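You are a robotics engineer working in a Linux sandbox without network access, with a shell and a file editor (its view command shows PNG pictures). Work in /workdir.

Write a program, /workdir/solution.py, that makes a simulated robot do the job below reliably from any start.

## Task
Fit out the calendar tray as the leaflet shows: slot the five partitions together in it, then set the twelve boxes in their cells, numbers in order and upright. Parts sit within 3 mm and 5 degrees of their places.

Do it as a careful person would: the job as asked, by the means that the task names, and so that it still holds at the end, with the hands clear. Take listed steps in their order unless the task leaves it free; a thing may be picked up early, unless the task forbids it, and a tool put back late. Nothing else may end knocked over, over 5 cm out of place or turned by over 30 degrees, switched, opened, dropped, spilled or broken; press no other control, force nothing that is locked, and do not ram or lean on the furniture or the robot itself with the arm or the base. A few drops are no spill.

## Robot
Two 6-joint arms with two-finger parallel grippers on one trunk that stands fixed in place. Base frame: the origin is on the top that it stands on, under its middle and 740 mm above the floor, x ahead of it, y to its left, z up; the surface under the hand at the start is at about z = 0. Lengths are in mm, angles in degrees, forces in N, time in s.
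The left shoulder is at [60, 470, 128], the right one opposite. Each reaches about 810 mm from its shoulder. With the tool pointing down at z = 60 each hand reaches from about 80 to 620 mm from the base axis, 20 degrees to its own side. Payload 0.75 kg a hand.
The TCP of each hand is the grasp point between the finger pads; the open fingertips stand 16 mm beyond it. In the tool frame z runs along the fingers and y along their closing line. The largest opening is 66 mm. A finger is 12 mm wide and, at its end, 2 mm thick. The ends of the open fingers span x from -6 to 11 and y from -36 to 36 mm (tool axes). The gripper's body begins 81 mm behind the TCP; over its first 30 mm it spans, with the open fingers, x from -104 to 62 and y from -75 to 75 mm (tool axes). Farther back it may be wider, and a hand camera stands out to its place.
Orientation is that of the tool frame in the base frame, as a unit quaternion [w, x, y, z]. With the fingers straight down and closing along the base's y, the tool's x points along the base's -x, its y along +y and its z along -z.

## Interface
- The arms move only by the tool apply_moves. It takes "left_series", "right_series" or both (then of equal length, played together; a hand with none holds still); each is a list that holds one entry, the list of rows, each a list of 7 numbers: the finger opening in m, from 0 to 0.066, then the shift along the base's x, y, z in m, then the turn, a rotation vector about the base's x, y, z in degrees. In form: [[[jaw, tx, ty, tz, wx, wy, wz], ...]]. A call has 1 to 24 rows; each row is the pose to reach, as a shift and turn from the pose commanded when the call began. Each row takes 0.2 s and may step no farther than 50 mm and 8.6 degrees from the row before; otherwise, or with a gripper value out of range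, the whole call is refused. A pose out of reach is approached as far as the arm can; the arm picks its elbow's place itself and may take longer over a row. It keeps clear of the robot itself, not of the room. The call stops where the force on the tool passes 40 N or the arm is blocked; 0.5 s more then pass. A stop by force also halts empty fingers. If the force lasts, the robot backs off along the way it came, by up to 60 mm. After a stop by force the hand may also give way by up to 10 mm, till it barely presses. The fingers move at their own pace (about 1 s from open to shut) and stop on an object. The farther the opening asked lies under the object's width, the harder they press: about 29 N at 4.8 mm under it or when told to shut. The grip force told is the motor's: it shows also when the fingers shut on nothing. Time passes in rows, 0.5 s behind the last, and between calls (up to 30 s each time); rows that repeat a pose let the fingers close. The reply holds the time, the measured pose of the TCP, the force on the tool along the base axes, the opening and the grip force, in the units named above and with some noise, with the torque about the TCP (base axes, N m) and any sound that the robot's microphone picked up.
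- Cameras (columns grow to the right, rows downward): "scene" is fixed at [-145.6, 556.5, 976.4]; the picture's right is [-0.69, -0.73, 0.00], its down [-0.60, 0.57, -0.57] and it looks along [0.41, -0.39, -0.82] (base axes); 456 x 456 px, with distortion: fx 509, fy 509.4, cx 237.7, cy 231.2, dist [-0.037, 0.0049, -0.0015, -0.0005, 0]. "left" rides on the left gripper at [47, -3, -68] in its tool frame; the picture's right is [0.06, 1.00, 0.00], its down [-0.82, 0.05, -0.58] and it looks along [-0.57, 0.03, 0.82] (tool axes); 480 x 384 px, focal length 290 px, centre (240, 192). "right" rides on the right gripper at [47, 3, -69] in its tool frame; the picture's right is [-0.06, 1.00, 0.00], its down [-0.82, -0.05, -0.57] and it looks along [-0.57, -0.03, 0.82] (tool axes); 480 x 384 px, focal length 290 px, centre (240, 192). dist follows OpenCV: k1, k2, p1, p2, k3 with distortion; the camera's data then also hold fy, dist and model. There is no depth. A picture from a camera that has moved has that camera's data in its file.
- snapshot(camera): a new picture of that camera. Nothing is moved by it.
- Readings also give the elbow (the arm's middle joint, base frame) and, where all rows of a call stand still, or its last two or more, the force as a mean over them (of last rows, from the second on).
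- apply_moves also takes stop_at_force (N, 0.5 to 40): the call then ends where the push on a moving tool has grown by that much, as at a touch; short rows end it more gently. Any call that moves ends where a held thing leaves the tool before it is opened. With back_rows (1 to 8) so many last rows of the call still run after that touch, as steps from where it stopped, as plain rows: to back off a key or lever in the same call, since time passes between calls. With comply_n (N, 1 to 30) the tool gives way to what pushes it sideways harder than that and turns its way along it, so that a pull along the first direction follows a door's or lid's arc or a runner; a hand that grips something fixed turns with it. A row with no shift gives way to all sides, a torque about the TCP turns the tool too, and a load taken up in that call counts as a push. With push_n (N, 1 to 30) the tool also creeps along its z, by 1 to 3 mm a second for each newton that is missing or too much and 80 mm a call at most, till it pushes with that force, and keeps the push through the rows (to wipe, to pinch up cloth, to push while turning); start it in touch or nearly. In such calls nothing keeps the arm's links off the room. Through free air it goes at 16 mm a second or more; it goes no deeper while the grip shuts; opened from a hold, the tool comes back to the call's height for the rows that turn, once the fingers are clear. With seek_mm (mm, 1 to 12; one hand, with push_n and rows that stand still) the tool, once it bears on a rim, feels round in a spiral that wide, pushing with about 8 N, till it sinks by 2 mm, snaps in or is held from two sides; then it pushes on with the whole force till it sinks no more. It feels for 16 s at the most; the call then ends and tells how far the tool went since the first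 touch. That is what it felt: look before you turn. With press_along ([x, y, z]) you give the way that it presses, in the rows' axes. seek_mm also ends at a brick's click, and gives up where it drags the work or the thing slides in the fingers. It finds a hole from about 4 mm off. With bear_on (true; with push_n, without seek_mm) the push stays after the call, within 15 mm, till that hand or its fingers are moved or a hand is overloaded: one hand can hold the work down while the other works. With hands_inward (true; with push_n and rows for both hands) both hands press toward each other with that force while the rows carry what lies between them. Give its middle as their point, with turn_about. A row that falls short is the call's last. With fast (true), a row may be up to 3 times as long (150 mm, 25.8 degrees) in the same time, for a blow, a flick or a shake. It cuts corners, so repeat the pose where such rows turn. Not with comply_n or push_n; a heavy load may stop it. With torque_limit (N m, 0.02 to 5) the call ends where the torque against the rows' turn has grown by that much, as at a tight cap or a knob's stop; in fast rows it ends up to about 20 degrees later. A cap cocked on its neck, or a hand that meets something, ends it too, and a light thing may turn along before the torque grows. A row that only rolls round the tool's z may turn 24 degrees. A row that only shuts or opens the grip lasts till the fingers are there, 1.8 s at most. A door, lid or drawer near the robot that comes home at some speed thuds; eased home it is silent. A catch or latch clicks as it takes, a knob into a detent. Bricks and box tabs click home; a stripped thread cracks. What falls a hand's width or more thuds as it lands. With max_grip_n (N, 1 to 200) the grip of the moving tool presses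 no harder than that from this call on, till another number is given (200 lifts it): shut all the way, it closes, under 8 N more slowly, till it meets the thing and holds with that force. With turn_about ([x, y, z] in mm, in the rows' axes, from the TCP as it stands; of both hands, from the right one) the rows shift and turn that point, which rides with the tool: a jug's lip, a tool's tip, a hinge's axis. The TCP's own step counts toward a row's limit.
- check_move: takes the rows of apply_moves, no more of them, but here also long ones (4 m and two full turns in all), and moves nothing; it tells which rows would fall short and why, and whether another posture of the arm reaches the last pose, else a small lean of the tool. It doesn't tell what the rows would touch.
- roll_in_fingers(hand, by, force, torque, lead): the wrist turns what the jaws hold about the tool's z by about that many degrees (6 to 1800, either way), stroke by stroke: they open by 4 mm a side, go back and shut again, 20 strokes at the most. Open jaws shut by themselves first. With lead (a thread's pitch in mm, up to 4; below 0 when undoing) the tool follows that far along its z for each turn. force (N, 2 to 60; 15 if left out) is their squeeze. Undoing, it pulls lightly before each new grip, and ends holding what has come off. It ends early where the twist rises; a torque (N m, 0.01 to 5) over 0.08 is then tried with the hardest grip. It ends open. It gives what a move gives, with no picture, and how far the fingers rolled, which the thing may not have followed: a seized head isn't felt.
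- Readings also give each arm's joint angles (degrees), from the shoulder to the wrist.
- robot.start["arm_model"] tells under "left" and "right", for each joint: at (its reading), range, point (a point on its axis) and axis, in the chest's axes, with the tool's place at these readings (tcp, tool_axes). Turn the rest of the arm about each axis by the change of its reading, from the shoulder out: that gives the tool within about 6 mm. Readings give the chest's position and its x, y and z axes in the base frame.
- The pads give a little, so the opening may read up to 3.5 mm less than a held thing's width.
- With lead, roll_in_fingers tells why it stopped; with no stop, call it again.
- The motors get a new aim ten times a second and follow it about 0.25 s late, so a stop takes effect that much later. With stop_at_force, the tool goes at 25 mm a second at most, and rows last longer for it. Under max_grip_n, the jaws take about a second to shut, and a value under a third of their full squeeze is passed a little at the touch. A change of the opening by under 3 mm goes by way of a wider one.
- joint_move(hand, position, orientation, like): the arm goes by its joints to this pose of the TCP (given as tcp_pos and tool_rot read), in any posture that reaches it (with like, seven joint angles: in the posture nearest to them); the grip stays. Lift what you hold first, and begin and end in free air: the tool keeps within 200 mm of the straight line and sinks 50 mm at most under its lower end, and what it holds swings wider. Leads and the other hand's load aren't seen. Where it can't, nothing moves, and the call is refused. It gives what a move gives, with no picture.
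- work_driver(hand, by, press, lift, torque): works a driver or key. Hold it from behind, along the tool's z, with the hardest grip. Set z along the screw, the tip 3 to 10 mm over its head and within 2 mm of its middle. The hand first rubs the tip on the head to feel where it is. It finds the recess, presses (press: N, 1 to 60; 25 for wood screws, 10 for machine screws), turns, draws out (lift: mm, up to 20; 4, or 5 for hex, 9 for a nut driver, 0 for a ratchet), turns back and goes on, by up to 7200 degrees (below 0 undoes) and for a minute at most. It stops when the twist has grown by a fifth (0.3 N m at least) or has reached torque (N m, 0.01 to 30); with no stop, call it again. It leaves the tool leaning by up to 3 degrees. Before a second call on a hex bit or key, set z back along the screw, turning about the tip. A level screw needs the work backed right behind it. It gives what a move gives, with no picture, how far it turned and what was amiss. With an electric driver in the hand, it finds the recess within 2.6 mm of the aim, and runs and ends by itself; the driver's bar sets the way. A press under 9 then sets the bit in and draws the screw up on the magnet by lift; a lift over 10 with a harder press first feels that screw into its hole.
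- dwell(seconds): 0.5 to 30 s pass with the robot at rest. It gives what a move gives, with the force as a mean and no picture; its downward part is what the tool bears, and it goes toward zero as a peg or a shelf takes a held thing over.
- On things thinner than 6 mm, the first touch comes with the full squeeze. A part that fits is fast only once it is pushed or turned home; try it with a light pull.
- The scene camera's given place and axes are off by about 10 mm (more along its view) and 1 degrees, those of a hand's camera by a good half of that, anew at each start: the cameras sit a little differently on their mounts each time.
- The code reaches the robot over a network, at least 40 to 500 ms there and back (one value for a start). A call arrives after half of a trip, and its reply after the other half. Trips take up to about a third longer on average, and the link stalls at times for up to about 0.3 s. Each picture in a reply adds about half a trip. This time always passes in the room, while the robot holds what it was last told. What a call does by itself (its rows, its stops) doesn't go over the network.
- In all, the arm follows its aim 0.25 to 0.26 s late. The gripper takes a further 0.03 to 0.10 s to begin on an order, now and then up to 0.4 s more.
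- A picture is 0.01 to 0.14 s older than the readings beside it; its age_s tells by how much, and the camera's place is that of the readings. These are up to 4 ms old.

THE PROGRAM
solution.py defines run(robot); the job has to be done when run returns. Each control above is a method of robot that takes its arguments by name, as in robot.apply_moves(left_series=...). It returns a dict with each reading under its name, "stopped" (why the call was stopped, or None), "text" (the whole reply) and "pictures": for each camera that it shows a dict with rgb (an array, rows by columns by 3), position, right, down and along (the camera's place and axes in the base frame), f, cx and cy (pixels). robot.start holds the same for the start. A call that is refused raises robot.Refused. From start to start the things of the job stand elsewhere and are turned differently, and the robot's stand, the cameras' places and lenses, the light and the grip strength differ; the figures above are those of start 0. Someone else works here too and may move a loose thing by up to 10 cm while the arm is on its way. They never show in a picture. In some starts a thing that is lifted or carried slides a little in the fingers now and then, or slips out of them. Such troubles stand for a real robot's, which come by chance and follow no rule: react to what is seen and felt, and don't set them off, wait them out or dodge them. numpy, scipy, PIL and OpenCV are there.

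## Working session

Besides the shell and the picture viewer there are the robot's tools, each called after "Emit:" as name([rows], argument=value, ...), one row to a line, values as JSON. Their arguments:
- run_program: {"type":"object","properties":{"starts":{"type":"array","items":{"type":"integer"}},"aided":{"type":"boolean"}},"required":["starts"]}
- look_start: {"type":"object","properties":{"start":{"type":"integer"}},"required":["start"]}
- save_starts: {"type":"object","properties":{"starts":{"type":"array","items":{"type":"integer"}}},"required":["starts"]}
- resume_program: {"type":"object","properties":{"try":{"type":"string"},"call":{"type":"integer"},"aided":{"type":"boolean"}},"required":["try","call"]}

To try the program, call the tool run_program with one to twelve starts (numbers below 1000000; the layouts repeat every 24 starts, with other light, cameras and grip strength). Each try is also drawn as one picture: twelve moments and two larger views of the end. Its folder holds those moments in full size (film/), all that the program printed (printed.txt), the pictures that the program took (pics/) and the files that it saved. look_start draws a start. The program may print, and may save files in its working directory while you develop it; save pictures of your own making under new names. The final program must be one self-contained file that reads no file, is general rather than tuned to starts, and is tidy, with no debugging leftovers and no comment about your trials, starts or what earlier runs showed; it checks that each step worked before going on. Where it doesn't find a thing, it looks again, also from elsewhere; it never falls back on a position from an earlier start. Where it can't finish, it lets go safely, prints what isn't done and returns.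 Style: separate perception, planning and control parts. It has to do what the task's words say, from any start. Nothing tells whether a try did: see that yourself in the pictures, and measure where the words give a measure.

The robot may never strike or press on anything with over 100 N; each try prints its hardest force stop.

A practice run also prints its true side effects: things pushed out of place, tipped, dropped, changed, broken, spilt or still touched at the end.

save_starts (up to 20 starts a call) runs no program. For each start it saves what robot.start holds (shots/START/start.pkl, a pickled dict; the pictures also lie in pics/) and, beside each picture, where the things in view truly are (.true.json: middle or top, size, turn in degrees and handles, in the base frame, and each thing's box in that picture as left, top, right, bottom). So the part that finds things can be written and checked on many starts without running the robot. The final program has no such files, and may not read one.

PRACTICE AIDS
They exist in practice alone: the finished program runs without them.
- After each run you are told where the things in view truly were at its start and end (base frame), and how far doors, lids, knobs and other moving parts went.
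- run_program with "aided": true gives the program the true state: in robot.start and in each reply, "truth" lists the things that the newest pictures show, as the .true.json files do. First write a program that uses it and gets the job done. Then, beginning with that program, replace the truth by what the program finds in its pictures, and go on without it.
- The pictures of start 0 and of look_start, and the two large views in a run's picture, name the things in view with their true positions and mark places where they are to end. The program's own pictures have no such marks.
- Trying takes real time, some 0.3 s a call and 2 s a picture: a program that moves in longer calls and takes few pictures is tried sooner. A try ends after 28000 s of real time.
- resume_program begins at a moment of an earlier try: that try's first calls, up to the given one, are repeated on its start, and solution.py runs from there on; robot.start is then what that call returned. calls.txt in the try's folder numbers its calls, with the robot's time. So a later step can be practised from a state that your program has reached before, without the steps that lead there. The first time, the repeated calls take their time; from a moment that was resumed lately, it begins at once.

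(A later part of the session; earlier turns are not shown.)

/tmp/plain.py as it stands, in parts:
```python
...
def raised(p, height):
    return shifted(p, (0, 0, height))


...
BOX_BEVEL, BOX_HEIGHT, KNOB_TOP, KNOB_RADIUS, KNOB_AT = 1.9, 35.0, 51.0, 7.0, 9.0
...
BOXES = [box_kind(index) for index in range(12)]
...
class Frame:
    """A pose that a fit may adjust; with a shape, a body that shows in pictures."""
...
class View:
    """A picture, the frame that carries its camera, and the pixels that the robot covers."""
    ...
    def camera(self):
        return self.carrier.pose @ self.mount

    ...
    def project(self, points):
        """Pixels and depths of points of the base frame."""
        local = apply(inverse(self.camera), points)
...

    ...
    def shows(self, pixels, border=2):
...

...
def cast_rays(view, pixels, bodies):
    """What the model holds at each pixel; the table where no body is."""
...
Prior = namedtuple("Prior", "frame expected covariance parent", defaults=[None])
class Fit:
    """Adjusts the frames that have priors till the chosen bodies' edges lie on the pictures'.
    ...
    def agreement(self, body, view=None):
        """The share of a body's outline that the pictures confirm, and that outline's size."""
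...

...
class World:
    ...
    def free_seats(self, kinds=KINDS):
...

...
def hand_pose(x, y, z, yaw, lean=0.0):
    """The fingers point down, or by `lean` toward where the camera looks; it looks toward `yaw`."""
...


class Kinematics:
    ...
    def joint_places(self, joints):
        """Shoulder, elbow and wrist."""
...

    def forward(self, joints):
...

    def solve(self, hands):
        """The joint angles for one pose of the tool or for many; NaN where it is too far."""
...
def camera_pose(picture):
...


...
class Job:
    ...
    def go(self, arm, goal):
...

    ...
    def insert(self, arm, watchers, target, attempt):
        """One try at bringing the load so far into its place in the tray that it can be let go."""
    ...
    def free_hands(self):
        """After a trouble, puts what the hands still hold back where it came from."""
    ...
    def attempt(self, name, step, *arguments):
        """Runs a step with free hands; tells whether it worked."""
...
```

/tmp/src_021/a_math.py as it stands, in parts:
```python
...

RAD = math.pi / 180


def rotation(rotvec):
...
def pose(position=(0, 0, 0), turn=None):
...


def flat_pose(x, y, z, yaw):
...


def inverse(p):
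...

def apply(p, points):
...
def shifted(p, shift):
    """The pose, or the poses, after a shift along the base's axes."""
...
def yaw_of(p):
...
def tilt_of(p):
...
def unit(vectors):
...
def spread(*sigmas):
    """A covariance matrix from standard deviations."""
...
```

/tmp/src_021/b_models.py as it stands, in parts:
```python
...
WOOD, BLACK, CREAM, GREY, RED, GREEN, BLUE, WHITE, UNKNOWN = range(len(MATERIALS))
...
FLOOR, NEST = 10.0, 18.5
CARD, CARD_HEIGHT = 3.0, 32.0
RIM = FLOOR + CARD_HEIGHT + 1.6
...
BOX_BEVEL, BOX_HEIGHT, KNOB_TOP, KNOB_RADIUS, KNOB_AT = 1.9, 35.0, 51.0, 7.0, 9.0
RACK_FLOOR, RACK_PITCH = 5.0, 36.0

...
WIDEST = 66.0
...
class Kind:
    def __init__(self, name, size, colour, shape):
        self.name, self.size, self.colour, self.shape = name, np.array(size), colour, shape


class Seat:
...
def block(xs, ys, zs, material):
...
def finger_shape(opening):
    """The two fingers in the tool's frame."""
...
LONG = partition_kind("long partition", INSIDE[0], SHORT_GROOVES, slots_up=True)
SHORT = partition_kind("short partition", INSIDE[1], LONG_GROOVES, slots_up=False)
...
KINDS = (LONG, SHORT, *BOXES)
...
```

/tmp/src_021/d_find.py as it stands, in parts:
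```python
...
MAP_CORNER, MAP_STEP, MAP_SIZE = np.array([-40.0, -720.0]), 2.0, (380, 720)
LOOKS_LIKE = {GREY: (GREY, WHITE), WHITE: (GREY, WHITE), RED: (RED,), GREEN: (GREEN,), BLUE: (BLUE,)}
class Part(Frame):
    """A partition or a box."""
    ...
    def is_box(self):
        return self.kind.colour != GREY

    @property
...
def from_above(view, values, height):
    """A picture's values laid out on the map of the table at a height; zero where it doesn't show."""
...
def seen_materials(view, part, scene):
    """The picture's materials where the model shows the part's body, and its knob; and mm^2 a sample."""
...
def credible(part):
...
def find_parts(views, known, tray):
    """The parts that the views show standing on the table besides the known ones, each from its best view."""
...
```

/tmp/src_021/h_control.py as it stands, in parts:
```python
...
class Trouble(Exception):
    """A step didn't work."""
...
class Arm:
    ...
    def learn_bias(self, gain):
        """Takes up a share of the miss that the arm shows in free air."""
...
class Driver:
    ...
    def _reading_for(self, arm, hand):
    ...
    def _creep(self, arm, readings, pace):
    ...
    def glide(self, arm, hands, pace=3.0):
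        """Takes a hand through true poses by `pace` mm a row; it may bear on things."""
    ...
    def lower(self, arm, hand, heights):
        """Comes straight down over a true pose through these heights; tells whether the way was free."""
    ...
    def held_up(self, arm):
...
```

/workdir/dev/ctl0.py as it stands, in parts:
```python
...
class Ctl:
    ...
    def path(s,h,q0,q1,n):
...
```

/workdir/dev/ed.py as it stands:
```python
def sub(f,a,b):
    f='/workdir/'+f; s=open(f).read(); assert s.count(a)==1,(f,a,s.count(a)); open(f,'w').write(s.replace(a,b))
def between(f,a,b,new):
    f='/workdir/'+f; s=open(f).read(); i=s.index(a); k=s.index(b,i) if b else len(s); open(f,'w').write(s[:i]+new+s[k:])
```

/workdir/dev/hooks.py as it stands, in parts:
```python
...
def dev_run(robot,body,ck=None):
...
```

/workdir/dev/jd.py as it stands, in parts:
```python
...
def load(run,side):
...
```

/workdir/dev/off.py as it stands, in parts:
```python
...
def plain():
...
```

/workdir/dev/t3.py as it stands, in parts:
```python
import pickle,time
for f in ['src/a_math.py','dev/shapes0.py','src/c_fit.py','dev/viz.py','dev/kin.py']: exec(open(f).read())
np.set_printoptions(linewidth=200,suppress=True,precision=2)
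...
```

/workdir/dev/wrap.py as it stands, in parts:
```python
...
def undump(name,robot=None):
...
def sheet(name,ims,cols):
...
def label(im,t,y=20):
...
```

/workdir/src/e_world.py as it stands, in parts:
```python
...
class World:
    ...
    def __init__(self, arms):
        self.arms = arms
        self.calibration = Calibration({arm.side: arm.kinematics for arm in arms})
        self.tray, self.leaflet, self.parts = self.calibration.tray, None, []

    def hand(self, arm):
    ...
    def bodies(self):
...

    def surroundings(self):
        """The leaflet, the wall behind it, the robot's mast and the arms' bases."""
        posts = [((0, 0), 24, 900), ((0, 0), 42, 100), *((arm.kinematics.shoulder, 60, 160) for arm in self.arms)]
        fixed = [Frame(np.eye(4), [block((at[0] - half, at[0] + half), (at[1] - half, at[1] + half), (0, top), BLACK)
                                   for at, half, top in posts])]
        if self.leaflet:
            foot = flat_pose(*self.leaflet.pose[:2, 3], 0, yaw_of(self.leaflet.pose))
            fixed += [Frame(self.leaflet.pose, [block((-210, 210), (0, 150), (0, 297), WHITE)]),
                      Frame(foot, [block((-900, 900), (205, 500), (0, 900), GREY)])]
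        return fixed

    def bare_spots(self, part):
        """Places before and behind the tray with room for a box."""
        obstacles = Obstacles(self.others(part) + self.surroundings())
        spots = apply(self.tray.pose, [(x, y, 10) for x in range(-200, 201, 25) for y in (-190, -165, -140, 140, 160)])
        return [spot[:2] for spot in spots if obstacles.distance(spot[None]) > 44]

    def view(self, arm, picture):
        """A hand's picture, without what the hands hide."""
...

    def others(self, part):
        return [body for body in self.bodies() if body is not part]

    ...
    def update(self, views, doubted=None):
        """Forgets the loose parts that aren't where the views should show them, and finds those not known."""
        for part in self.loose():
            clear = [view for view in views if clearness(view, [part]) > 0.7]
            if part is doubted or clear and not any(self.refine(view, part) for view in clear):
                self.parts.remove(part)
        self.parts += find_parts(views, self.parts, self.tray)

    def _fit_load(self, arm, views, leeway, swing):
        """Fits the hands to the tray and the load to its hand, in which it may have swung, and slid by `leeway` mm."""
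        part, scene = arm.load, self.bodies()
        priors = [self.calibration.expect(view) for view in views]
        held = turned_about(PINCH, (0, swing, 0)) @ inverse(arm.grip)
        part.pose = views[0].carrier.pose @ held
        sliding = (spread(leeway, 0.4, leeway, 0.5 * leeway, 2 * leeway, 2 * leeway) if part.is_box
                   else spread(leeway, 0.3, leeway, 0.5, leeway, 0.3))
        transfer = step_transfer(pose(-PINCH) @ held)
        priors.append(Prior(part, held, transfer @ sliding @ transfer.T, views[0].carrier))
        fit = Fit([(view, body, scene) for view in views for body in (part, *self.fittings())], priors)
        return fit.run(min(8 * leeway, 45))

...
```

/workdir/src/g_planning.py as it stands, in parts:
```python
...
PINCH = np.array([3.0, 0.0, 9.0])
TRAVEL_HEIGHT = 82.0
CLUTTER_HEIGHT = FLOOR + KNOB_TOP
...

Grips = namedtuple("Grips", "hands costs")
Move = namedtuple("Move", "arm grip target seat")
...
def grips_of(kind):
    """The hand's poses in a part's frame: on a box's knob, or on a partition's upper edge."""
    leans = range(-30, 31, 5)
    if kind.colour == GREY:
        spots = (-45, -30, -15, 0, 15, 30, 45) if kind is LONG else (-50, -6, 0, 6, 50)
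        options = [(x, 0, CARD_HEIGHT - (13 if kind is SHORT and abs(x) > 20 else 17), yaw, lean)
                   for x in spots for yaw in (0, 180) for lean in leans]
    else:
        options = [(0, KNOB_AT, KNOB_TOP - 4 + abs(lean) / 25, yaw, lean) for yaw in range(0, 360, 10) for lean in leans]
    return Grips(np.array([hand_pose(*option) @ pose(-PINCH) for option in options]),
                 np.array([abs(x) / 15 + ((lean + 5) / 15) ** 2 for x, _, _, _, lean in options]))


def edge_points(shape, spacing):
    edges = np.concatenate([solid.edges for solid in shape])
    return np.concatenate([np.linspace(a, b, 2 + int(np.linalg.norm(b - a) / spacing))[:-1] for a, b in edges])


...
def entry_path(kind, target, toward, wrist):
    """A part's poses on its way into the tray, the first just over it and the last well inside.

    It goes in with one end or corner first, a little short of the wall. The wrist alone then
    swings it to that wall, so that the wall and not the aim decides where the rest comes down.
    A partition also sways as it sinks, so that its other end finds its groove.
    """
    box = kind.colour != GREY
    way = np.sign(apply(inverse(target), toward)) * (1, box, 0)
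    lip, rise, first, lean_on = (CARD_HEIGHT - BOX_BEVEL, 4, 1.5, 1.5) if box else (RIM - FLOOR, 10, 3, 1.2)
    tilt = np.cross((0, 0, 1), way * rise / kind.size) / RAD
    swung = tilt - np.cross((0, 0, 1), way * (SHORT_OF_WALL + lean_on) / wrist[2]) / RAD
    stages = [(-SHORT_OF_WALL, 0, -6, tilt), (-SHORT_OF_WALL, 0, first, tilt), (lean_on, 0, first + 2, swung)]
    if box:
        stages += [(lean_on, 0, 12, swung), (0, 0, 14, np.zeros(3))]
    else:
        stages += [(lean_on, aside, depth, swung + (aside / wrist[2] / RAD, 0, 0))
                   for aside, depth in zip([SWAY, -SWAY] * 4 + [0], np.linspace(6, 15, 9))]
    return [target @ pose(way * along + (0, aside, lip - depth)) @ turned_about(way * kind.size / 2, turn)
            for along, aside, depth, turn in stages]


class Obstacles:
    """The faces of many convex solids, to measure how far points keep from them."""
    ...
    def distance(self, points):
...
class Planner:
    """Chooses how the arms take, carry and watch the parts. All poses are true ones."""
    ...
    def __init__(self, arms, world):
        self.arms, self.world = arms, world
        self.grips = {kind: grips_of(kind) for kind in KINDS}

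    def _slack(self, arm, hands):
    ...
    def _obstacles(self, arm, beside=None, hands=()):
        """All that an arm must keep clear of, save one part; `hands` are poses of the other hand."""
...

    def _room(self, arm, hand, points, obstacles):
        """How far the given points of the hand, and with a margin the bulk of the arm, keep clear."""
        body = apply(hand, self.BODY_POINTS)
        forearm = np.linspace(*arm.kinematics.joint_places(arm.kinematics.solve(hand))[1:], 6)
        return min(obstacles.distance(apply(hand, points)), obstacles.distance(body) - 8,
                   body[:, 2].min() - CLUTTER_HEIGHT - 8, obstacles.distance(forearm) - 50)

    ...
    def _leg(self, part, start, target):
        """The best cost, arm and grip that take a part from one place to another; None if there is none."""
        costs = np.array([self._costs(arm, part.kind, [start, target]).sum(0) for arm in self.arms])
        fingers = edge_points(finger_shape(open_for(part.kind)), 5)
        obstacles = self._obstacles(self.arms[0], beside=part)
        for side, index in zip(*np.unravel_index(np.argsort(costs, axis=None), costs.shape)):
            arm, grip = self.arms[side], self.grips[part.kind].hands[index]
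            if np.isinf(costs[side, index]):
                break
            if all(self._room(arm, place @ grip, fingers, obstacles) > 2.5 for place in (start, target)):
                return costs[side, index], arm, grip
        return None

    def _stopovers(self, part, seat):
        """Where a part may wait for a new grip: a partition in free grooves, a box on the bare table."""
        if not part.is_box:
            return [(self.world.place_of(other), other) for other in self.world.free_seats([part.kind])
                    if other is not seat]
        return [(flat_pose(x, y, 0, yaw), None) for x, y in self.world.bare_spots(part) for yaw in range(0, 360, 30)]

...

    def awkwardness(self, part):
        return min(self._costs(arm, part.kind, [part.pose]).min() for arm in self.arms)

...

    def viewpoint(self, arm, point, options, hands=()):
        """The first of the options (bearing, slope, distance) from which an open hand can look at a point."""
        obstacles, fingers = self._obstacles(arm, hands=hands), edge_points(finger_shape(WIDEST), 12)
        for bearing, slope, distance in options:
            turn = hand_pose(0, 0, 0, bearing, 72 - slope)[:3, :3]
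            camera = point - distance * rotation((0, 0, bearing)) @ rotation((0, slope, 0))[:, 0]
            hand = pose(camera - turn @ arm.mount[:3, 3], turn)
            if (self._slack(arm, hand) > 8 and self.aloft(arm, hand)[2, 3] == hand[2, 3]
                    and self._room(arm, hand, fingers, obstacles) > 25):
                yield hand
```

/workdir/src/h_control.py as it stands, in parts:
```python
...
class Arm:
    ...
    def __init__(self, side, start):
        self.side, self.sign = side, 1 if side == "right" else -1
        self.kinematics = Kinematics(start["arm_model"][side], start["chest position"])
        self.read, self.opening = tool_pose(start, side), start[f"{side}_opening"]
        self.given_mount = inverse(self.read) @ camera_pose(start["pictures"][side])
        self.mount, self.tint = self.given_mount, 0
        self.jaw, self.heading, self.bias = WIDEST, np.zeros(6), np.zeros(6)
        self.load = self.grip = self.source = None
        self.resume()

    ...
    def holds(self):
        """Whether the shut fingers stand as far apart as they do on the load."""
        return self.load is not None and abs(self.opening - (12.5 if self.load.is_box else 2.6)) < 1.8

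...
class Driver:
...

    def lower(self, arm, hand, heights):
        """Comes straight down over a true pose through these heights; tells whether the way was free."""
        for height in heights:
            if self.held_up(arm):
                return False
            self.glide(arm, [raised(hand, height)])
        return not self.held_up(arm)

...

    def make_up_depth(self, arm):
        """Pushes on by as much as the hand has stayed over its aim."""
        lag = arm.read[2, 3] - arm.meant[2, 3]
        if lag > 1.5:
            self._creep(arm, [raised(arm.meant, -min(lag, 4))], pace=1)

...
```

```bash
cd /workdir && cat > dev/t44.py <<'E'
import glob,re,sys
import numpy as np
for run in sys.argv[1:]:
    for f in sorted(glob.glob(f'/workdir/runs/{run}_start*/dev.txt')):
        first=False; out=[]; n=0
        for l in open(f):
            if l.startswith('== [') and 'INSPECT' not in l: first=True; name=' '.join(l.split()[2:4]); n+=1
            if '] follow' in l and first:
                m=re.search(r'follow (\S+) \[(.*?)\] slid \[(.*?)\]',l)
                a=np.array(m.group(2).split(),float).reshape(-1,2); sl=np.array(m.group(3).split(),float)
                if a[:,0].min()<.5: continue
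                first=False
                if np.abs(sl[:3]).max()>3.2 or np.abs(sl[3:5]).max()>5: out.append(f"{n}:{name[0]}{np.round(sl).astype(int).tolist()}".replace(' ',''))
        if out: print(f.split('/')[3],*out)
E
python dev/t44.py 018 019 020 021 022
```

```text
018_start10 11:b[-1,-1,-4,-1,0,-3]
018_start12 10:b[0,0,-4,0,1,0]
018_start5 4:s[0,1,-5,0,1,0]
019_start14 1:l[-2,0,-6,0,0,0] 18:b[0,0,-4,-1,0,-3]
019_start16 13:b[-2,11,-9,14,3,3]
019_start22 2:l[0,1,-4,0,0,0] 3:s[0,0,-4,0,0,0] 6:b[-1,-1,-5,-1,-1,-2] 10:b[1,9,-8,13,-2,-1]
019_start23 1:l[-1,0,-4,0,0,0] 16:b[-1,-1,-7,-1,1,0]
020_start32 4:s[1,0,-4,0,0,0]
020_start39 4:s[-4,-1,-4,1,0,0]
020_start41 4:s[-1,1,-4,0,0,0] 6:s[-2,1,-4,0,0,0]
021_start65 3:s[-3,-1,-3,0,0,0]
022_start101 6:s[-4,-1,-7,0,0,0] 10:b[-3,0,-6,0,2,-1] 12:b[0,1,-6,0,0,0] 16:b[-1,-1,-4,0,1,3] 17:b[-1,4,1,3,0,0]
022_start103 8:b[1,-1,-4,-1,-1,-1] 10:b[-1,6,-4,7,1,-1] 20:b[0,0,-4,0,0,0]
022_start104 11:b[-1,1,-4,0,0,0]
022_start105 19:b[-1,1,-4,0,0,1]
022_start106 3:s[0,0,-4,0,0,0] 5:s[-2,0,-5,0,-1,0] 18:b[2,13,-7,19,-4,1]
022_start107 20:b[0,0,-5,0,0,0]
022_start110 1:l[0,0,-4,0,0,0] 2:l[0,0,-4,0,0,0] 3:s[1,0,-6,0,0,0] 15:b[-1,0,-7,0,2,7]
022_start111 4:s[-4,-1,0,0,0,0]
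```

```bash
cd /workdir && cat > /tmp/v1.py <<'E'
exec(open('/workdir/dev/off.py').read()); plain()
ims=[]
for s,name,lo in ((106,'nine',481),(104,'five',366)):
    L=pickle.load(open(f'runs/022_start{s}/log.pkl','rb')); c=[]
    for i,(n,kw,rep) in enumerate(L[:lo+200]):
        if n=='snapshot' and i>lo:
            pic=rep['pictures'][kw['camera']]; v=View(pic,Frame(camera_pose(pic)),np.eye(4))
            p=np.array({106:(503,-163,26),104:(325,57,53)}[s],float); px,d=v.project(p)
            if d>50 and 60<px[0]<420 and 50<px[1]<200: c.append((d,i,px,v))
    c.sort(key=lambda t:t[0]); seen=[]
    for d,i,px,v in c:
        if any(np.linalg.norm(v.camera[:3,3]-q)<60 for q in seen): continue
        seen.append(v.camera[:3,3]); r=int(290*60/d)
        im=cv2.getRectSubPix(v.rgb[:,:,::-1].copy(),(2*r,2*r),tuple(px)); ims.append(label(cv2.resize(im,(320,320),interpolation=cv2.INTER_CUBIC)[::-1,::-1].copy(),f'{s} {i} {d:.0f}'))
        if len(seen)==4: break
sheet('/tmp/a.png',ims,4)
E
python /tmp/v1.py; python - <<'E'
import pickle
L=pickle.load(open('/workdir/runs/022_start107/log.pkl','rb'))
for i in range(571,580):
    print(i,L[i][0],L[i][2].get('time_s'),[{k:t[k] for k in('centre','tilt','yaw')} for t in L[i][2].get('truth') or [] if 'eleven' in t['name']])
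E
```

```text
571 apply_moves 1169.1 [{'centre': [409.0, -511.0, 26.0], 'tilt': 0, 'yaw': 88.0}]
572 apply_moves 1170.6 [{'centre': [409.0, -511.0, 26.0], 'tilt': 0, 'yaw': 88.0}]
573 apply_moves 1171.8 [{'centre': [410.0, -511.0, 26.0], 'tilt': 0, 'yaw': 88.0}]
574 apply_moves 1173.5 [{'centre': [410.0, -511.0, 35.0], 'tilt': 0, 'yaw': 88.0}]
575 apply_moves 1175.7 [{'centre': [392.0, -510.0, 26.0], 'tilt': 0, 'yaw': 88.0}]
576 apply_moves 1177.0 [{'centre': [392.0, -510.0, 26.0], 'tilt': 0, 'yaw': 88.0}]
577 apply_moves 1178.6 [{'centre': [392.0, -510.0, 26.0], 'tilt': 0, 'yaw': 88.0}]
578 apply_moves 1180.5 [{'centre': [392.0, -510.0, 26.0], 'tilt': 0, 'yaw': 88.0}]
579 apply_moves 1182.8 [{'centre': [392.0, -510.0, 26.0], 'tilt': 0, 'yaw': 88.0}]
```

View /tmp/a.png

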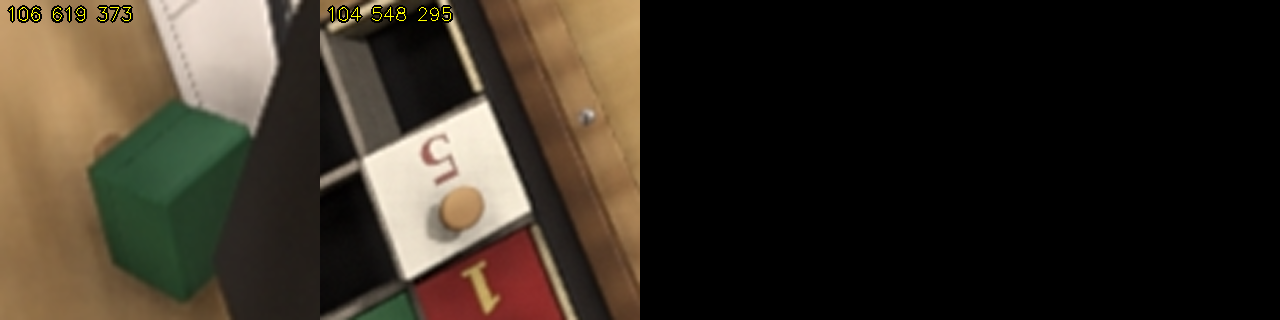

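```bash
cd /workdir && cat > /tmp/p3.py <<'E'
import sys; sys.path.insert(0,'/workdir/dev')
from ed import *
sub('src/g_planning.py',"options = [(0, KNOB_AT, KNOB_TOP - 4 + abs(lean) / 25, yaw, lean) for yaw in range(0, 360, 10) for lean in leans]",
"options = [(0, KNOB_AT, BOX_HEIGHT + 8 + abs(lean) / 17, yaw, lean) for yaw in range(0, 360, 10) for lean in leans]")
sub('src/g_planning.py',"if all(self._room(arm, place @ grip, fingers, obstacles) > 2.5 for place in (start, target)):","if all(self._room(arm, raised(place @ grip, 2), fingers, obstacles) > 2.5 for place in (start, target)):")
E
python /tmp/p3.py; cat > dev/e12.py <<'E'
# resumes from a checkpoint and fills the next boxes
CK={104:8,106:12,107:14}
def body(j):
    j.planner=Planner(j.arms,j.world)
    for kind in [k for k in BOXES if j.world.free_seats([k])][:2]: j.attempt(kind.name,j.fill,kind) or j.free_hands()
    for l in open('dev.txt'):
        if 'follow' in l: print(l.strip()[:5],l[l.index('slid'):l.index('rel')])
def run(robot):
    s=int(os.getcwd().split('start')[1].split('_')[0]); dev_run(robot,body,f'022_start{s}/ck{CK[s]}.pkl')
E
dev/mk.sh dev/hooks.py dev/e12.py; python - <<'E'
exec(open('/workdir/dev/off.py').read()); plain()
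for s,c in {104:8,106:12,107:14}.items(): print(s,undump(f'runs/022_start{s}/ck{c}.pkl')[0])
E
```

```text
104 352
106 465
107 561
```

Emit:
resume_program(try="022_start107", call=561, aided=true)

```text
start 107: the program ran to its end; ended at 1236 s after 46 calls; force stops 0; side effects: none; picture: runs/023_start107/film.png
truly, at the start (base frame, mm): long partition middle [466.0, 241.0, 21.0], turned -90.0 degrees; long partition middle [502.0, 241.0, 21.0], turned -90.0 degrees; short partition middle [358.0, -346.0, 21.0], turned -64.0 degrees; short partition middle [391.0, -330.0, 21.0], turned -64.0 degrees; short partition middle [423.0, -314.0, 21.0], turned -64.0 degrees; number one box middle [211.0, -415.0, 26.0], turned -52.0 degrees; number two box middle [228.0, 414.0, 26.0], turned -47.0 degrees; number three box middle [487.0, -510.0, 26.0], turned -89.0 degrees; number four box middle [463.0, -159.0, 26.0], turned -174.0 degrees; number five box middle [334.0, 138.0, 26.0], turned 85.0 degrees; number six box middle [172.0, -326.0, 26.0], turned 87.0 degrees; number seven box middle [473.0, -27.0, 26.0], turned -157.0 degrees; number eight box middle [351.0, 231.0, 26.0], turned -101.0 degrees; number nine box middle [133.0, -40.0, 26.0], turned -102.0 degrees; number ten box middle [255.0, 234.0, 26.0], turned -32.0 degrees; number eleven box middle [409.0, -511.0, 26.0], turned 88.0 degrees
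truly, at the end (base frame, mm): long partition middle [301.0, -80.0, 26.0], turned 90.0 degrees; long partition middle [348.0, -80.0, 26.0], turned 90.0 degrees; short partition middle [324.0, -139.0, 26.0], turned 180.0 degrees; short partition middle [324.0, -80.0, 26.0], turned -180.0 degrees; short partition middle [324.0, -21.0, 26.0], turned -180.0 degrees; number one box middle [374.0, 4.0, 36.0], turned -90.0 degrees; number two box middle [374.0, -50.0, 36.0], turned -90.0 degrees; number three box middle [375.0, -110.0, 36.0], turned -90.0 degrees; number four box middle [374.0, -164.0, 36.0], turned -90.0 degrees; number five box middle [324.0, 3.0, 36.0], turned -90.0 degrees; number six box middle [325.0, -50.0, 36.0], turned -90.0 degrees; number seven box middle [324.0, -110.0, 36.0], turned -90.0 degrees; number eight box middle [324.0, -163.0, 36.0], turned -90.0 degrees; number nine box middle [275.0, 4.0, 36.0], turned -90.0 degrees; number ten box middle [274.0, -49.0, 36.0], turned -90.0 degrees; number eleven box middle [394.0, -510.0, 26.0], turned 88.0 degrees
box 11: the move was stopped: stopped in row 6 (right hand): the held thing left the tool; the commanded pose is now the measured one
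[596] slid [ 0.2  -0.29 -0.17  0.14 -0.35  0.04] 
free 1 calls 607 cpu 3 {'B0+': 1}
```

Emit:
resume_program(try="022_start106", call=465, aided=true)

```text
start 106: the program ran to its end; ended at 1053 s after 63 calls; force stops 0; side effects: none; picture: runs/024_start106/film.png
truly, at the start (base frame, mm): long partition middle [458.0, 244.0, 21.0], turned -102.0 degrees; long partition middle [493.0, 237.0, 21.0], turned -102.0 degrees; short partition middle [427.0, -367.0, 21.0], turned -89.0 degrees; short partition middle [463.0, -366.0, 21.0], turned -89.0 degrees; short partition middle [499.0, -366.0, 21.0], turned -89.0 degrees; number one box middle [136.0, -211.0, 26.0], turned 28.0 degrees; number two box middle [231.0, 152.0, 26.0], turned 61.0 degrees; number three box middle [176.0, -375.0, 26.0], turned 162.0 degrees; number four box middle [202.0, -511.0, 26.0], turned -118.0 degrees; number five box middle [341.0, 152.0, 26.0], turned -155.0 degrees; number six box middle [287.0, -582.0, 26.0], turned -135.0 degrees; number seven box middle [351.0, 344.0, 26.0], turned -17.0 degrees; number eight box middle [163.0, -38.0, 26.0], turned -10.0 degrees; number nine box middle [445.0, -504.0, 26.0], turned 100.0 degrees; number ten box middle [259.0, 309.0, 26.0], turned 91.0 degrees; number eleven box middle [487.0, -586.0, 26.0], turned 68.0 degrees
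truly, at the end (base frame, mm): long partition middle [301.0, -81.0, 26.0], turned 90.0 degrees; long partition middle [348.0, -81.0, 26.0], turned 90.0 degrees; short partition middle [324.0, -81.0, 26.0], turned -180.0 degrees; short partition middle [324.0, -22.0, 26.0], turned 180.0 degrees; short partition middle [324.0, -140.0, 26.0], turned -180.0 degrees; number one box middle [375.0, 2.0, 36.0], turned -90.0 degrees; number two box middle [374.0, -51.0, 36.0], turned -90.0 degrees; number three box middle [374.0, -110.0, 36.0], turned -90.0 degrees; number five box middle [325.0, 2.0, 36.0], turned -90.0 degrees; number six box middle [324.0, -52.0, 36.0], turned -90.0 degrees; number seven box middle [325.0, -110.0, 36.0], turned -90.0 degrees; number eight box middle [324.0, -164.0, 36.0], turned -90.0 degrees; number nine box middle [274.0, 4.0, 36.0], turned -90.0 degrees; number ten box middle [275.0, -51.0, 36.0], turned -89.0 degrees; number eleven box middle [487.0, -586.0, 26.0], turned 68.0 degrees; number twelve box middle [207.0, 435.0, 26.0], turned 38.0 degrees
[485] slid [-2.02 -1.   -8.59 -0.69  1.02  0.74] 
[517] slid [-1.31  0.33 -0.31 -0.2   1.47 -0.75] 
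free 2 calls 528 cpu 4 {'B0+': 2}
```

Emit:
resume_program(try="022_start104", call=352, aided=true)

```text
start 104: the program ran to its end; ended at 927 s after 58 calls; force stops 0; side effects: none; picture: runs/025_start104/film.png
truly, at the start (base frame, mm): long partition middle [478.0, 289.0, 21.0], turned -93.0 degrees; long partition middle [514.0, 287.0, 21.0], turned -93.0 degrees; short partition middle [420.0, -283.0, 21.0], turned -94.0 degrees; short partition middle [456.0, -285.0, 21.0], turned -94.0 degrees; short partition middle [491.0, -288.0, 21.0], turned -94.0 degrees; number one box middle [469.0, -67.0, 26.0], turned -19.0 degrees; number two box middle [210.0, 282.0, 26.0], turned -35.0 degrees; number three box middle [281.0, -458.0, 26.0], turned 16.0 degrees; number four box middle [323.0, -292.0, 26.0], turned 50.0 degrees; number five box middle [157.0, -2.0, 26.0], turned -1.0 degrees; number six box middle [406.0, -471.0, 26.0], turned -107.0 degrees; number seven box middle [89.0, 105.0, 26.0], turned -19.0 degrees; number eight box middle [470.0, 51.0, 26.0], turned 86.0 degrees; number nine box middle [186.0, -205.0, 26.0], turned -106.0 degrees; number ten box middle [385.0, 436.0, 26.0], turned -33.0 degrees; number eleven box middle [630.0, -287.0, 26.0], turned -167.0 degrees
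truly, at the end (base frame, mm): long partition middle [301.0, -31.0, 26.0], turned 90.0 degrees; long partition middle [348.0, -31.0, 26.0], turned 90.0 degrees; short partition middle [325.0, 28.0, 26.0], turned -180.0 degrees; short partition middle [324.0, -31.0, 26.0], turned 180.0 degrees; short partition middle [324.0, -90.0, 26.0], turned 180.0 degrees; number one box middle [375.0, 52.0, 36.0], turned -90.0 degrees; number two box middle [375.0, -1.0, 36.0], turned -90.0 degrees; number three box middle [375.0, -61.0, 36.0], turned -90.0 degrees; number four box middle [374.0, -114.0, 36.0], turned -90.0 degrees; number five box middle [325.0, 53.0, 36.0], turned -90.0 degrees; number six box middle [325.0, -1.0, 36.0], turned -90.0 degrees; number seven box middle [89.0, 105.0, 26.0], turned -19.0 degrees; number eight box middle [470.0, 51.0, 26.0], turned 86.0 degrees; number nine box middle [186.0, -205.0, 26.0], turned -106.0 degrees; number ten box middle [385.0, 436.0, 26.0], turned -33.0 degrees; number eleven box middle [630.0, -287.0, 26.0], turned -167.0 degrees
[370] slid [  0.22  -2.77 -12.1   -3.32   0.63  -0.36] 
[399] slid [-1.01  0.14 -0.56 -0.15  0.63 -5.37] 
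free 6 calls 410 cpu 5 {'B0+': 2}
```

```bash
cd /workdir && python - <<'E'
import json,glob,pickle
import numpy as np
out=set()
for f in sorted(glob.glob('/workdir/runs/022_start10[0-3]/log.pkl')):
    L=pickle.load(open(f,'rb')); seen={}
    for n,kw,rep in L[:70]:
        for t in rep.get('truth') or []:
            if not t['name'].endswith((' box','partition')): seen[t['name']]=(t.get('centre'),t.get('size'),t.get('yaw'))
    print(f.split('/')[3],seen)
E
```

```text
022_start100 {}
022_start101 {}
022_start102 {}
022_start103 {'calendar tray': ([325.0, 20.0, 25.0], [225.0, 162.0, 38.0], -90.0), 'long partition holder': ([464.0, 310.0, 9.0], [166.0, 112.0, 17.0], -90.0)}
```

```bash
cd /workdir && cat > src/d_find2.py <<'E'

# =====================================================================================
# Perception: finding a box that has fallen, however it lies
# =====================================================================================

class Evidence:
    """How far each pixel of a view speaks for a thing of this colour that the scene doesn't hold."""

    def __init__(self, view, colour, scene):
        size = view.covered.shape
        hits = cast_rays(view, np.indices(size)[::-1].reshape(2, -1).T, scene)
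        known = np.isin(hits.material, (*LOOKS_LIKE[colour], UNKNOWN)).reshape(size)
        self.view, self.depth = view, hits.depth.reshape(size)
        self.value = np.where(np.isin(view.materials, LOOKS_LIKE[colour]), np.where(known, 0.1, 1), -1)

    def at(self, points):
        """The values at points of the base frame; zero where they are hidden."""
        pixels, depth = self.view.project(points)
        u, v = np.moveaxis(np.rint(pixels).clip(0, np.array(self.value.shape[::-1]) - 1).astype(int), -1, 0)
        return self.value[v, u] * (self.view.shows(pixels) & (depth < self.depth[v, u] + 3))


def spot_strays(evidences):
    """The places, the likeliest first, where the views show about a box's bulk of unexplained colour."""
    heights = (22, 42, 62)
    totals = [sum(from_above(each.view, each.value, height) for each in evidences) for height in heights]
    ratings = np.array([cv2.blur(total, (13, 13)) - 1.5 * cv2.blur(total.clip(0), (55, 55)) for total in totals])
    while ratings.max() > 0.2:
        level, row, column = np.unravel_index(ratings.argmax(), ratings.shape)
        ratings[:, max(row - 25, 0):row + 25, max(column - 25, 0):column + 25] = 0
        yield np.r_[MAP_CORNER + MAP_STEP * np.array([column, row]), heights[level]]


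def fit_bulk(evidences, size, near, count=2000):
    """The pose, about its middle, of the block that explains most of the evidence near a point."""
    rng = np.random.default_rng(0)
    face = np.mgrid[0.5:0.5:1j, -0.42:0.42:4j, -0.42:0.42:4j].reshape(3, -1).T
    points = np.concatenate([side * np.roll(face, axis, 1) for axis in range(3) for side in (-1, 1)])
    normals, points = 2 * points * (np.abs(points) == 0.5) / size, points * size
    turns, centres = Rotation.random(count, rng), near + rng.normal(0, (6, 6, 12), (count, 3))
    for unrest in np.geomspace(1, 0.1, 20):
        turns = Rotation.from_rotvec(rng.normal(0, 12 * unrest, (count, 3)), degrees=True) * turns
        centres = centres + rng.normal(0, 5 * unrest, (count, 3))
        axes = turns.as_matrix().transpose(0, 2, 1)
        placed, outward = centres[:, None] + points @ axes, normals @ axes
        scores = -0.05 * np.sum(placed[..., 2] < -2, axis=1)
        for evidence in evidences:
            facing = outward @ unit(evidence.view.camera[:3, 3] - near)
            scores += np.sum(facing.clip(0) * evidence.at(placed), axis=1)
        best = np.argsort(-scores)[:count // 20].repeat(20)
        turns, centres = turns[best], centres[best]
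    return pose(centres[0], turns[0].as_matrix())


def fit_fallen(views, part, others):
    """Fits a box in all its ways to move, and rates it by the area that it explains."""
    scene, carriers = [part, *others], [view.carrier.pose for view in views]
    priors = [Prior(part, part.pose, spread(3, 3, 3, 5, 5, 5)),
              *(Prior(view.carrier, view.carrier.pose, spread(1, 1, 1, 0.1, 0.1, 0.1)) for view in views)]
    part.agreement, outline = Fit([(view, part, scene) for view in views], priors).run(12).agreement(part)
    for view, carrier in zip(views, carriers):
        body, knob, sample = seen_materials(view, part, scene)
        wrong = 3 * np.sum(body == WOOD) + 3 * np.isin(knob, (WOOD, CREAM), invert=True).sum()
        part.merit += sample * (np.isin(body, LOOKS_LIKE[part.kind.colour]).sum() - wrong) * part.agreement * (outline > 40)
        view.carrier.pose = carrier
    return part


def identify_fallen(evidences, kind, near, others):
    """The box near a point, turned in the way that explains the views best."""
    bulk = fit_bulk(evidences, kind.size, near)
    options = [Part(kind, bulk @ pose(turn=turn) @ pose((0, 0, -BOX_HEIGHT / 2)))
               for turn in Rotation.create_group("O").as_matrix()]
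    return max((fit_fallen([each.view for each in evidences], part, others) for part in options),
               key=lambda part: part.merit)

E
cat > /tmp/p4.py <<'E'
import sys; sys.path.insert(0,'/workdir/dev')
from ed import *
# models
sub('src/b_models.py','''        self.name, self.size, self.colour, self.shape = name, np.array(size), colour, shape
''','''        self.name, self.size, self.colour, self.shape = name, np.array(size), colour, shape
        self.is_box = colour != GREY
''')
sub('src/b_models.py','RACK_FLOOR, RACK_PITCH = 5.0, 36.0','RACK_FLOOR, RACK_HEIGHT = 5.0, 18.0')
sub('src/d_find.py','''        return self.kind.colour != GREY
''','''        return self.kind.is_box
''')
# world
sub('src/e_world.py','''        self.tray, self.leaflet, self.parts = self.calibration.tray, None, []
''','''        self.tray, self.leaflet, self.parts, self.racks = self.calibration.tray, None, [], []
        self.last_seen = {}
''')
between('src/e_world.py','    def surroundings','    def view','''    def surroundings(self):
        """The leaflet, the wall behind it, the robot's mast and the arms' bases."""
        posts = [((0, 0), 24, 900), ((0, 0), 42, 100), *((arm.kinematics.shoulder, 60, 160) for arm in self.arms)]
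        fixed = [Frame(np.eye(4), [block((at[0] - half, at[0] + half), (at[1] - half, at[1] + half), (0, top), UNKNOWN)
                                   for at, half, top in posts])]
        if self.leaflet:
            foot = flat_pose(*self.leaflet.pose[:2, 3], 0, yaw_of(self.leaflet.pose))
            fixed += [Frame(self.leaflet.pose, [block((-210, 210), (0, 150), (0, 297), UNKNOWN)]),
                      Frame(foot, [block((-900, 900), (205, 500), (0, 900), UNKNOWN)])]
        return fixed

    def bare_spots(self, part):
        """Places before and behind the tray with room for a box."""
        obstacles = Obstacles(self.others(part) + self.surroundings() + self.racks)
        spots = apply(self.tray.pose, [(x, y, 10) for x in range(-200, 201, 25) for y in (-190, -165, -140, 140, 160)])
        return [spot[:2] for spot in spots if obstacles.distance(spot[None]) > 44]

''')
sub('src/e_world.py','''    def others(self, part):''','''    def note_racks(self):
        """The racks lie under the partitions as these stand at first."""
        self.racks = [Frame(part.pose, [block(part.kind.size[0] * np.array([-0.4, 0.4]), (-38, 38),
                                              (-RACK_FLOOR, RACK_HEIGHT - RACK_FLOOR), UNKNOWN)])
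                      for part in self.parts if not part.is_box]

    def others(self, part):''')
sub('src/e_world.py','''                self.parts.remove(part)
        self.parts += find_parts(views, self.parts, self.tray)
''','''                self.parts.remove(part)
                self.last_seen[part.kind] = part.middle
        self.parts += find_parts(views, self.parts, self.tray)

    def evidences(self, views, kind):
        return [Evidence(view, kind.colour, self.bodies() + self.surroundings()) for view in views]

    def add_fallen(self, views, kind, near):
        """The box of this kind that the views show lying near a point; None if they show none."""
        part = identify_fallen(self.evidences(views, kind), kind, near, self.bodies())
        if not credible(part):
            return None
        self.parts.append(part)
        return part
''')
# planner
between('src/g_planning.py','Grips = namedtuple','def edge_points','''Grip = namedtuple("Grip", "hand width cost")
Move = namedtuple("Move", "arm grip target seat")


def gap_for(width):
    """The opening with which the fingers come and go."""
    return min(WIDEST, width + 16)


def grips_of(kind):
    """The hand's poses in a part's frame: low on a box's knob, or on a partition's upper edge."""
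    leans = range(-30, 31, 5)
    if kind.is_box:
        options = [(0, KNOB_AT, BOX_HEIGHT + 8 + abs(lean) / 17, yaw, lean) for yaw in range(0, 360, 10) for lean in leans]
    else:
        spots = (-45, -30, -15, 0, 15, 30, 45) if kind is LONG else (-50, -6, 0, 6, 50)
        options = [(x, 0, CARD_HEIGHT - (13 if kind is SHORT and abs(x) > 20 else 17), yaw, lean)
                   for x in spots for yaw in (0, 180) for lean in leans]
    return [Grip(hand_pose(x, y, z, yaw, lean) @ pose(-PINCH), 2 * KNOB_RADIUS if kind.is_box else CARD,
                 abs(x) / 30 + ((lean + 5) / 21) ** 2) for x, y, z, yaw, lean in options]


def body_grips(kind):
    """The hand's poses across a box's body, from all round it."""
    return [Grip(hand_pose(0, 0, BOX_HEIGHT / 2, yaw, lean) @ pose(-PINCH - (0, 0, back)),
                 kind.size[1 if yaw % 180 == 0 else 0], back / 8)
            for yaw in range(0, 360, 90) for lean in range(-180, 180, 10) for back in (0, 6, 12)]


def approach(hand):
    """The way up from a grip along which open fingers stay beside what they straddle."""
    closing = hand[:3, 1]
    return unit((0, 0, 1) - closing[2] * closing)


def standing(placed, shape):
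    """The pose, raised or lowered till the shape touches the table."""
    return raised(placed, -apply(placed, np.concatenate([solid.corners for solid in shape]))[:, 2].min())


''')
sub('src/g_planning.py','''    box = kind.colour != GREY
    way = np.sign(apply(inverse(target), toward)) * (1, box, 0)
    lip, rise, first, lean_on = (CARD_HEIGHT - BOX_BEVEL, 4, 1.5, 1.5) if box else (RIM - FLOOR, 10, 3, 1.2)''','''    way = np.sign(apply(inverse(target), toward)) * (1, kind.is_box, 0)
    lip, rise, first, lean_on = (CARD_HEIGHT - BOX_BEVEL, 4, 1.5, 1.5) if kind.is_box else (RIM - FLOOR, 10, 3, 1.2)''')
sub('src/g_planning.py','    if box:\n','    if kind.is_box:\n')
sub('src/g_planning.py','''        self.grips = {kind: grips_of(kind) for kind in KINDS}
''','''        self.grips, self.failed = {kind: grips_of(kind) for kind in KINDS}, []
''')
between('src/g_planning.py','    def _room','    def _stopovers','''    def _room(self, arm, hand, points, obstacles, floor=CLUTTER_HEIGHT):
        """How far the given points of the hand, and with a margin the bulk of the arm, keep clear."""
        body = apply(hand, self.BODY_POINTS)
        forearm = np.linspace(*arm.kinematics.joint_places(arm.kinematics.solve(hand))[1:], 6)
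        return min(obstacles.distance(apply(hand, points)), obstacles.distance(body) - 8,
                   body[:, 2].min() - floor - 8, obstacles.distance(forearm) - 50)

    def _grip_costs(self, grips):
        """The grips' own costs, higher for those like the ones that have just failed."""
        hands = np.array([grip.hand for grip in grips])
        unlike = [np.sum((hands - grip.hand)[:, :3, :3] ** 2, axis=(1, 2)) for grip in self.failed]
        return np.array([grip.cost for grip in grips]) + sum(np.exp(-each) for each in unlike)

    def _costs(self, arm, kind, places):
        """For each of these places of a part and each grip, how awkward it is; infinite if out of reach.

        A stretched elbow counts against a grip: it makes the hand's height uncertain.
        """
        hands = np.asarray(places)[:, None] @ np.array([grip.hand for grip in self.grips[kind]])
        joints = self.world.calibration.joints(arm.side, hands)
        slack = np.minimum(arm.kinematics.slack(joints), self._slack(arm, raised(hands, TRAVEL_HEIGHT)))
        stretch = np.maximum(0, 68 - joints[..., 2]) / 14
        return np.where(slack > 3, self._grip_costs(self.grips[kind]) + 2 * np.exp(-slack / 8) + stretch ** 2, np.inf)

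    def _leg(self, part, start, target):
        """The best cost, arm and grip that take a part from one place to another; None if there is none."""
        costs = np.array([self._costs(arm, part.kind, [start, target]).sum(0) for arm in self.arms])
        fingers = edge_points(finger_shape(gap_for(self.grips[part.kind][0].width)), 5)
        obstacles = self._obstacles(self.arms[0], beside=part)
        for side, index in zip(*np.unravel_index(np.argsort(costs, axis=None), costs.shape)):
            arm, grip = self.arms[side], self.grips[part.kind][index]
            if np.isinf(costs[side, index]):
                break
            if all(self._room(arm, raised(place @ grip.hand, 2), fingers, obstacles) > 2.5 for place in (start, target)):
                return costs[side, index], arm, grip
        return None

''')
sub('src/g_planning.py','''    def awkwardness''','''    def _clear(self, arm, hand, grip, obstacles):
        """Whether open fingers can come down to a pose that may lean far, and close there."""
        fingers = edge_points(finger_shape(gap_for(grip.width)), 6)
        way = [shifted(hand, height * approach(hand)) for height in (0, 20, 50)]
        return (self._slack(arm, np.array(way)).min() > 4 and apply(hand, fingers)[:, 2].min() > 4
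                and all(self._room(arm, each, fingers, obstacles, RACK_HEIGHT) > 2 for each in way))

    def _set_downs(self, arm, grip, lean, part):
        """The poses of a part on bare table in which it is held with this lean of the hand, the easiest first."""
        places = np.array([standing(hand_pose(0, 0, 0, yaw, lean) @ inverse(grip.hand), part.shape)
                           for yaw in range(0, 360, 30)])
        places[:, :2, 3] = -places[:, :2, 2] * BOX_HEIGHT / 2
        places = np.concatenate([shifted(places, (*spot, 0)) for spot in self.world.bare_spots(part)] or [places[:0]])
        slack = np.minimum(*(self._slack(arm, raised(places @ grip.hand, height)) for height in (0, TRAVEL_HEIGHT)))
        return [places[index] for index in np.argsort(-slack)[:40] if slack[index] > 8]

    def righting(self, part):
        """Takes a fallen box to bare table, as nearly upright as one grip can turn it; None if none holds it."""
        grips, options = self.grips[part.kind][::2] + body_grips(part.kind), []
        for grip, cost in zip(grips, self._grip_costs(grips)):
            steep, roll = 180 - tilt_of(part.pose @ grip.hand), abs((part.pose @ grip.hand)[2, 1]) / RAD
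            if steep < 48 and roll < 35:
                for lean in (0, -15, 15, -30, 30, 42):
                    tilt = tilt_of(hand_pose(0, 0, 0, 0, lean) @ inverse(grip.hand))
                    options.append((cost + tilt / 12 + 10 * (tilt > 33) + (steep / 25) ** 2 + (lean / 25) ** 2 + roll / 12,
                                    grip, lean))
        obstacles = self._obstacles(self.arms[0], beside=part)
        for _, grip, lean in sorted(options, key=lambda option: option[0]):
            for arm in self.arms:
                if self._clear(arm, part.pose @ grip.hand, grip, obstacles):
                    for place in self._set_downs(arm, grip, lean, part):
                        if self._clear(arm, place @ grip.hand, grip, obstacles):
                            return Move(arm, grip, place, None)
        return None

    def awkwardness''')
# control
sub('src/h_control.py','self.load = self.grip = self.source = None','self.load = self.grip = self.width = self.source = None')
sub('src/h_control.py','abs(self.opening - (12.5 if self.load.is_box else 2.6)) < 1.8','max(0.8, self.width - 4) < self.opening < self.width + 3')
between('src/h_control.py','    def lower','    def make_up_depth','''    def lower(self, arm, hand, heights, way=UP):
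        """Comes straight down over a true pose through these heights; tells whether the way was free."""
        for height in heights:
            if self.held_up(arm):
                return False
            self.glide(arm, [shifted(hand, height * way)])
        return not self.held_up(arm)

    def home_in(self, arm, hand, heights, way=UP):
        """Comes down over a true pose in free air and corrects its aim at these heights.

        Shoulder and elbow take a run-up to each, so that they slide the same way as on the way ahead.
        """
        for height in heights:
            goal = self._reading_for(arm, shifted(hand, height * way))
            run_up = arm.kinematics.forward(arm.kinematics.solve(goal) - self.RUN_UP)
            self._creep(arm, [run_up, run_up, goal], pace=3)
            if height < heights[0] and self.held_up(arm):
                raise Trouble("something is in the way")
            arm.learn_bias(0.5)

''')
sub('src/a_math.py','RAD = math.pi / 180\n','RAD = math.pi / 180\nUP = np.array([0.0, 0.0, 1.0])\n')
sub('src/g_planning.py','return unit((0, 0, 1) - closing[2] * closing)','return unit(UP - closing[2] * closing)')
E
python /tmp/p4.py && grep -n "RACK_PITCH\|open_for\|move.grip\|m.grip" src/*.py dev/hooks.py | cut -c1-140
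```

```text
src/e_world.py:142:        held = turned_about(PINCH, (0, swing, 0)) @ inverse(arm.grip)
src/e_world.py:176:                arm.grip = inverse(arm.load.pose) @ self.hand(arm)
src/e_world.py:178:        arm.load.pose = self.hand(arm) @ inverse(arm.grip)
src/g_planning.py:14:Move = namedtuple("Move", "arm grip target seat")
src/g_planning.py:231:        hand, fingers = target @ arm.grip, edge_points(finger_shape(arm.opening), 5)
src/g_planning.py:237:        shoulder, wrist = arm.kinematics.shoulder, apply(arm.grip, (0, 0, -arm.kinematics.lengths[2]))
src/g_planning.py:240:        return far if attempt % 3 == 2 and self._slack(arm, raised(far[0] @ arm.grip, 40)) > 1 else near
src/g_planning.py:259:            points = np.vstack([points, apply(inverse(arm.grip), edge_points(arm.load.shape[:1], 20)),
src/g_planning.py:260:                                apply(inverse(arm.grip), edge_points(arm.load.shape, 300))])
src/i_job.py:125:        self.go(arm, self.planner.aloft(arm, part.pose @ move.grip))
src/i_job.py:128:        arm.jaw, hand = open_for(part.kind), part.pose @ move.grip
src/i_job.py:133:        arm.load, arm.grip, arm.source = part, inverse(part.pose) @ self.world.hand(arm), (part.pose, part.seat)
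src/i_job.py:159:        hands = [raised(target @ arm.grip, height) for height in (0, 40, 80)]
src/i_job.py:166:        driver.home_in(arm, path[0] @ arm.grip, (20,))
src/i_job.py:168:        driver.home_in(arm, path[0] @ arm.grip, (10, 0))
src/i_job.py:169:        driver.glide(arm, [placed @ arm.grip for placed in path[1:]], pace=2)
src/i_job.py:173:        driver.lower(arm, target @ arm.grip, (10, -1))
src/i_job.py:174:        part.pose = self.world.hand(arm) @ inverse(arm.grip)
src/i_job.py:182:            self.driver.glide(arm, [raised(target, foot_heights(arm.load, target).max() + 1) @ arm.grip], pace=2)
src/i_job.py:193:                self.driver.lift(arm, (target @ arm.grip)[2, 3] + 70 - self.world.hand(arm)[2, 3])
src/i_job.py:231:        self.driver.home_in(arm, target @ arm.grip, (55,))
src/i_job.py:233:        self.driver.home_in(arm, target @ arm.grip, (35, 16))
src/i_job.py:234:        self.driver.lower(arm, target @ arm.grip, (6, -2))
src/i_job.py:240:        self.go(arm, self.planner.aloft(arm, above @ arm.grip))
src/i_job.py:252:        opening, arm.load, arm.meant = open_for(arm.load.kind), None, arm.read
src/i_job.py:260:            route = self.planner.route(arm, self.planner.aloft(arm, spot @ arm.grip))
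src/i_job.py:263:                self.driver.lower(arm, spot @ arm.grip, range(60, -9, -6))
dev/hooks.py:17:    g0=arm.grip; f=old(s,arm,views,leeway,swing); p=arm.load
dev/hooks.py:41:    ST['t']=None; say(f'== [{N()}]',part.kind.name,move.arm.side,'from',part.pose[:2,3],round(yaw_of(part.pose)),'to',move.t
```

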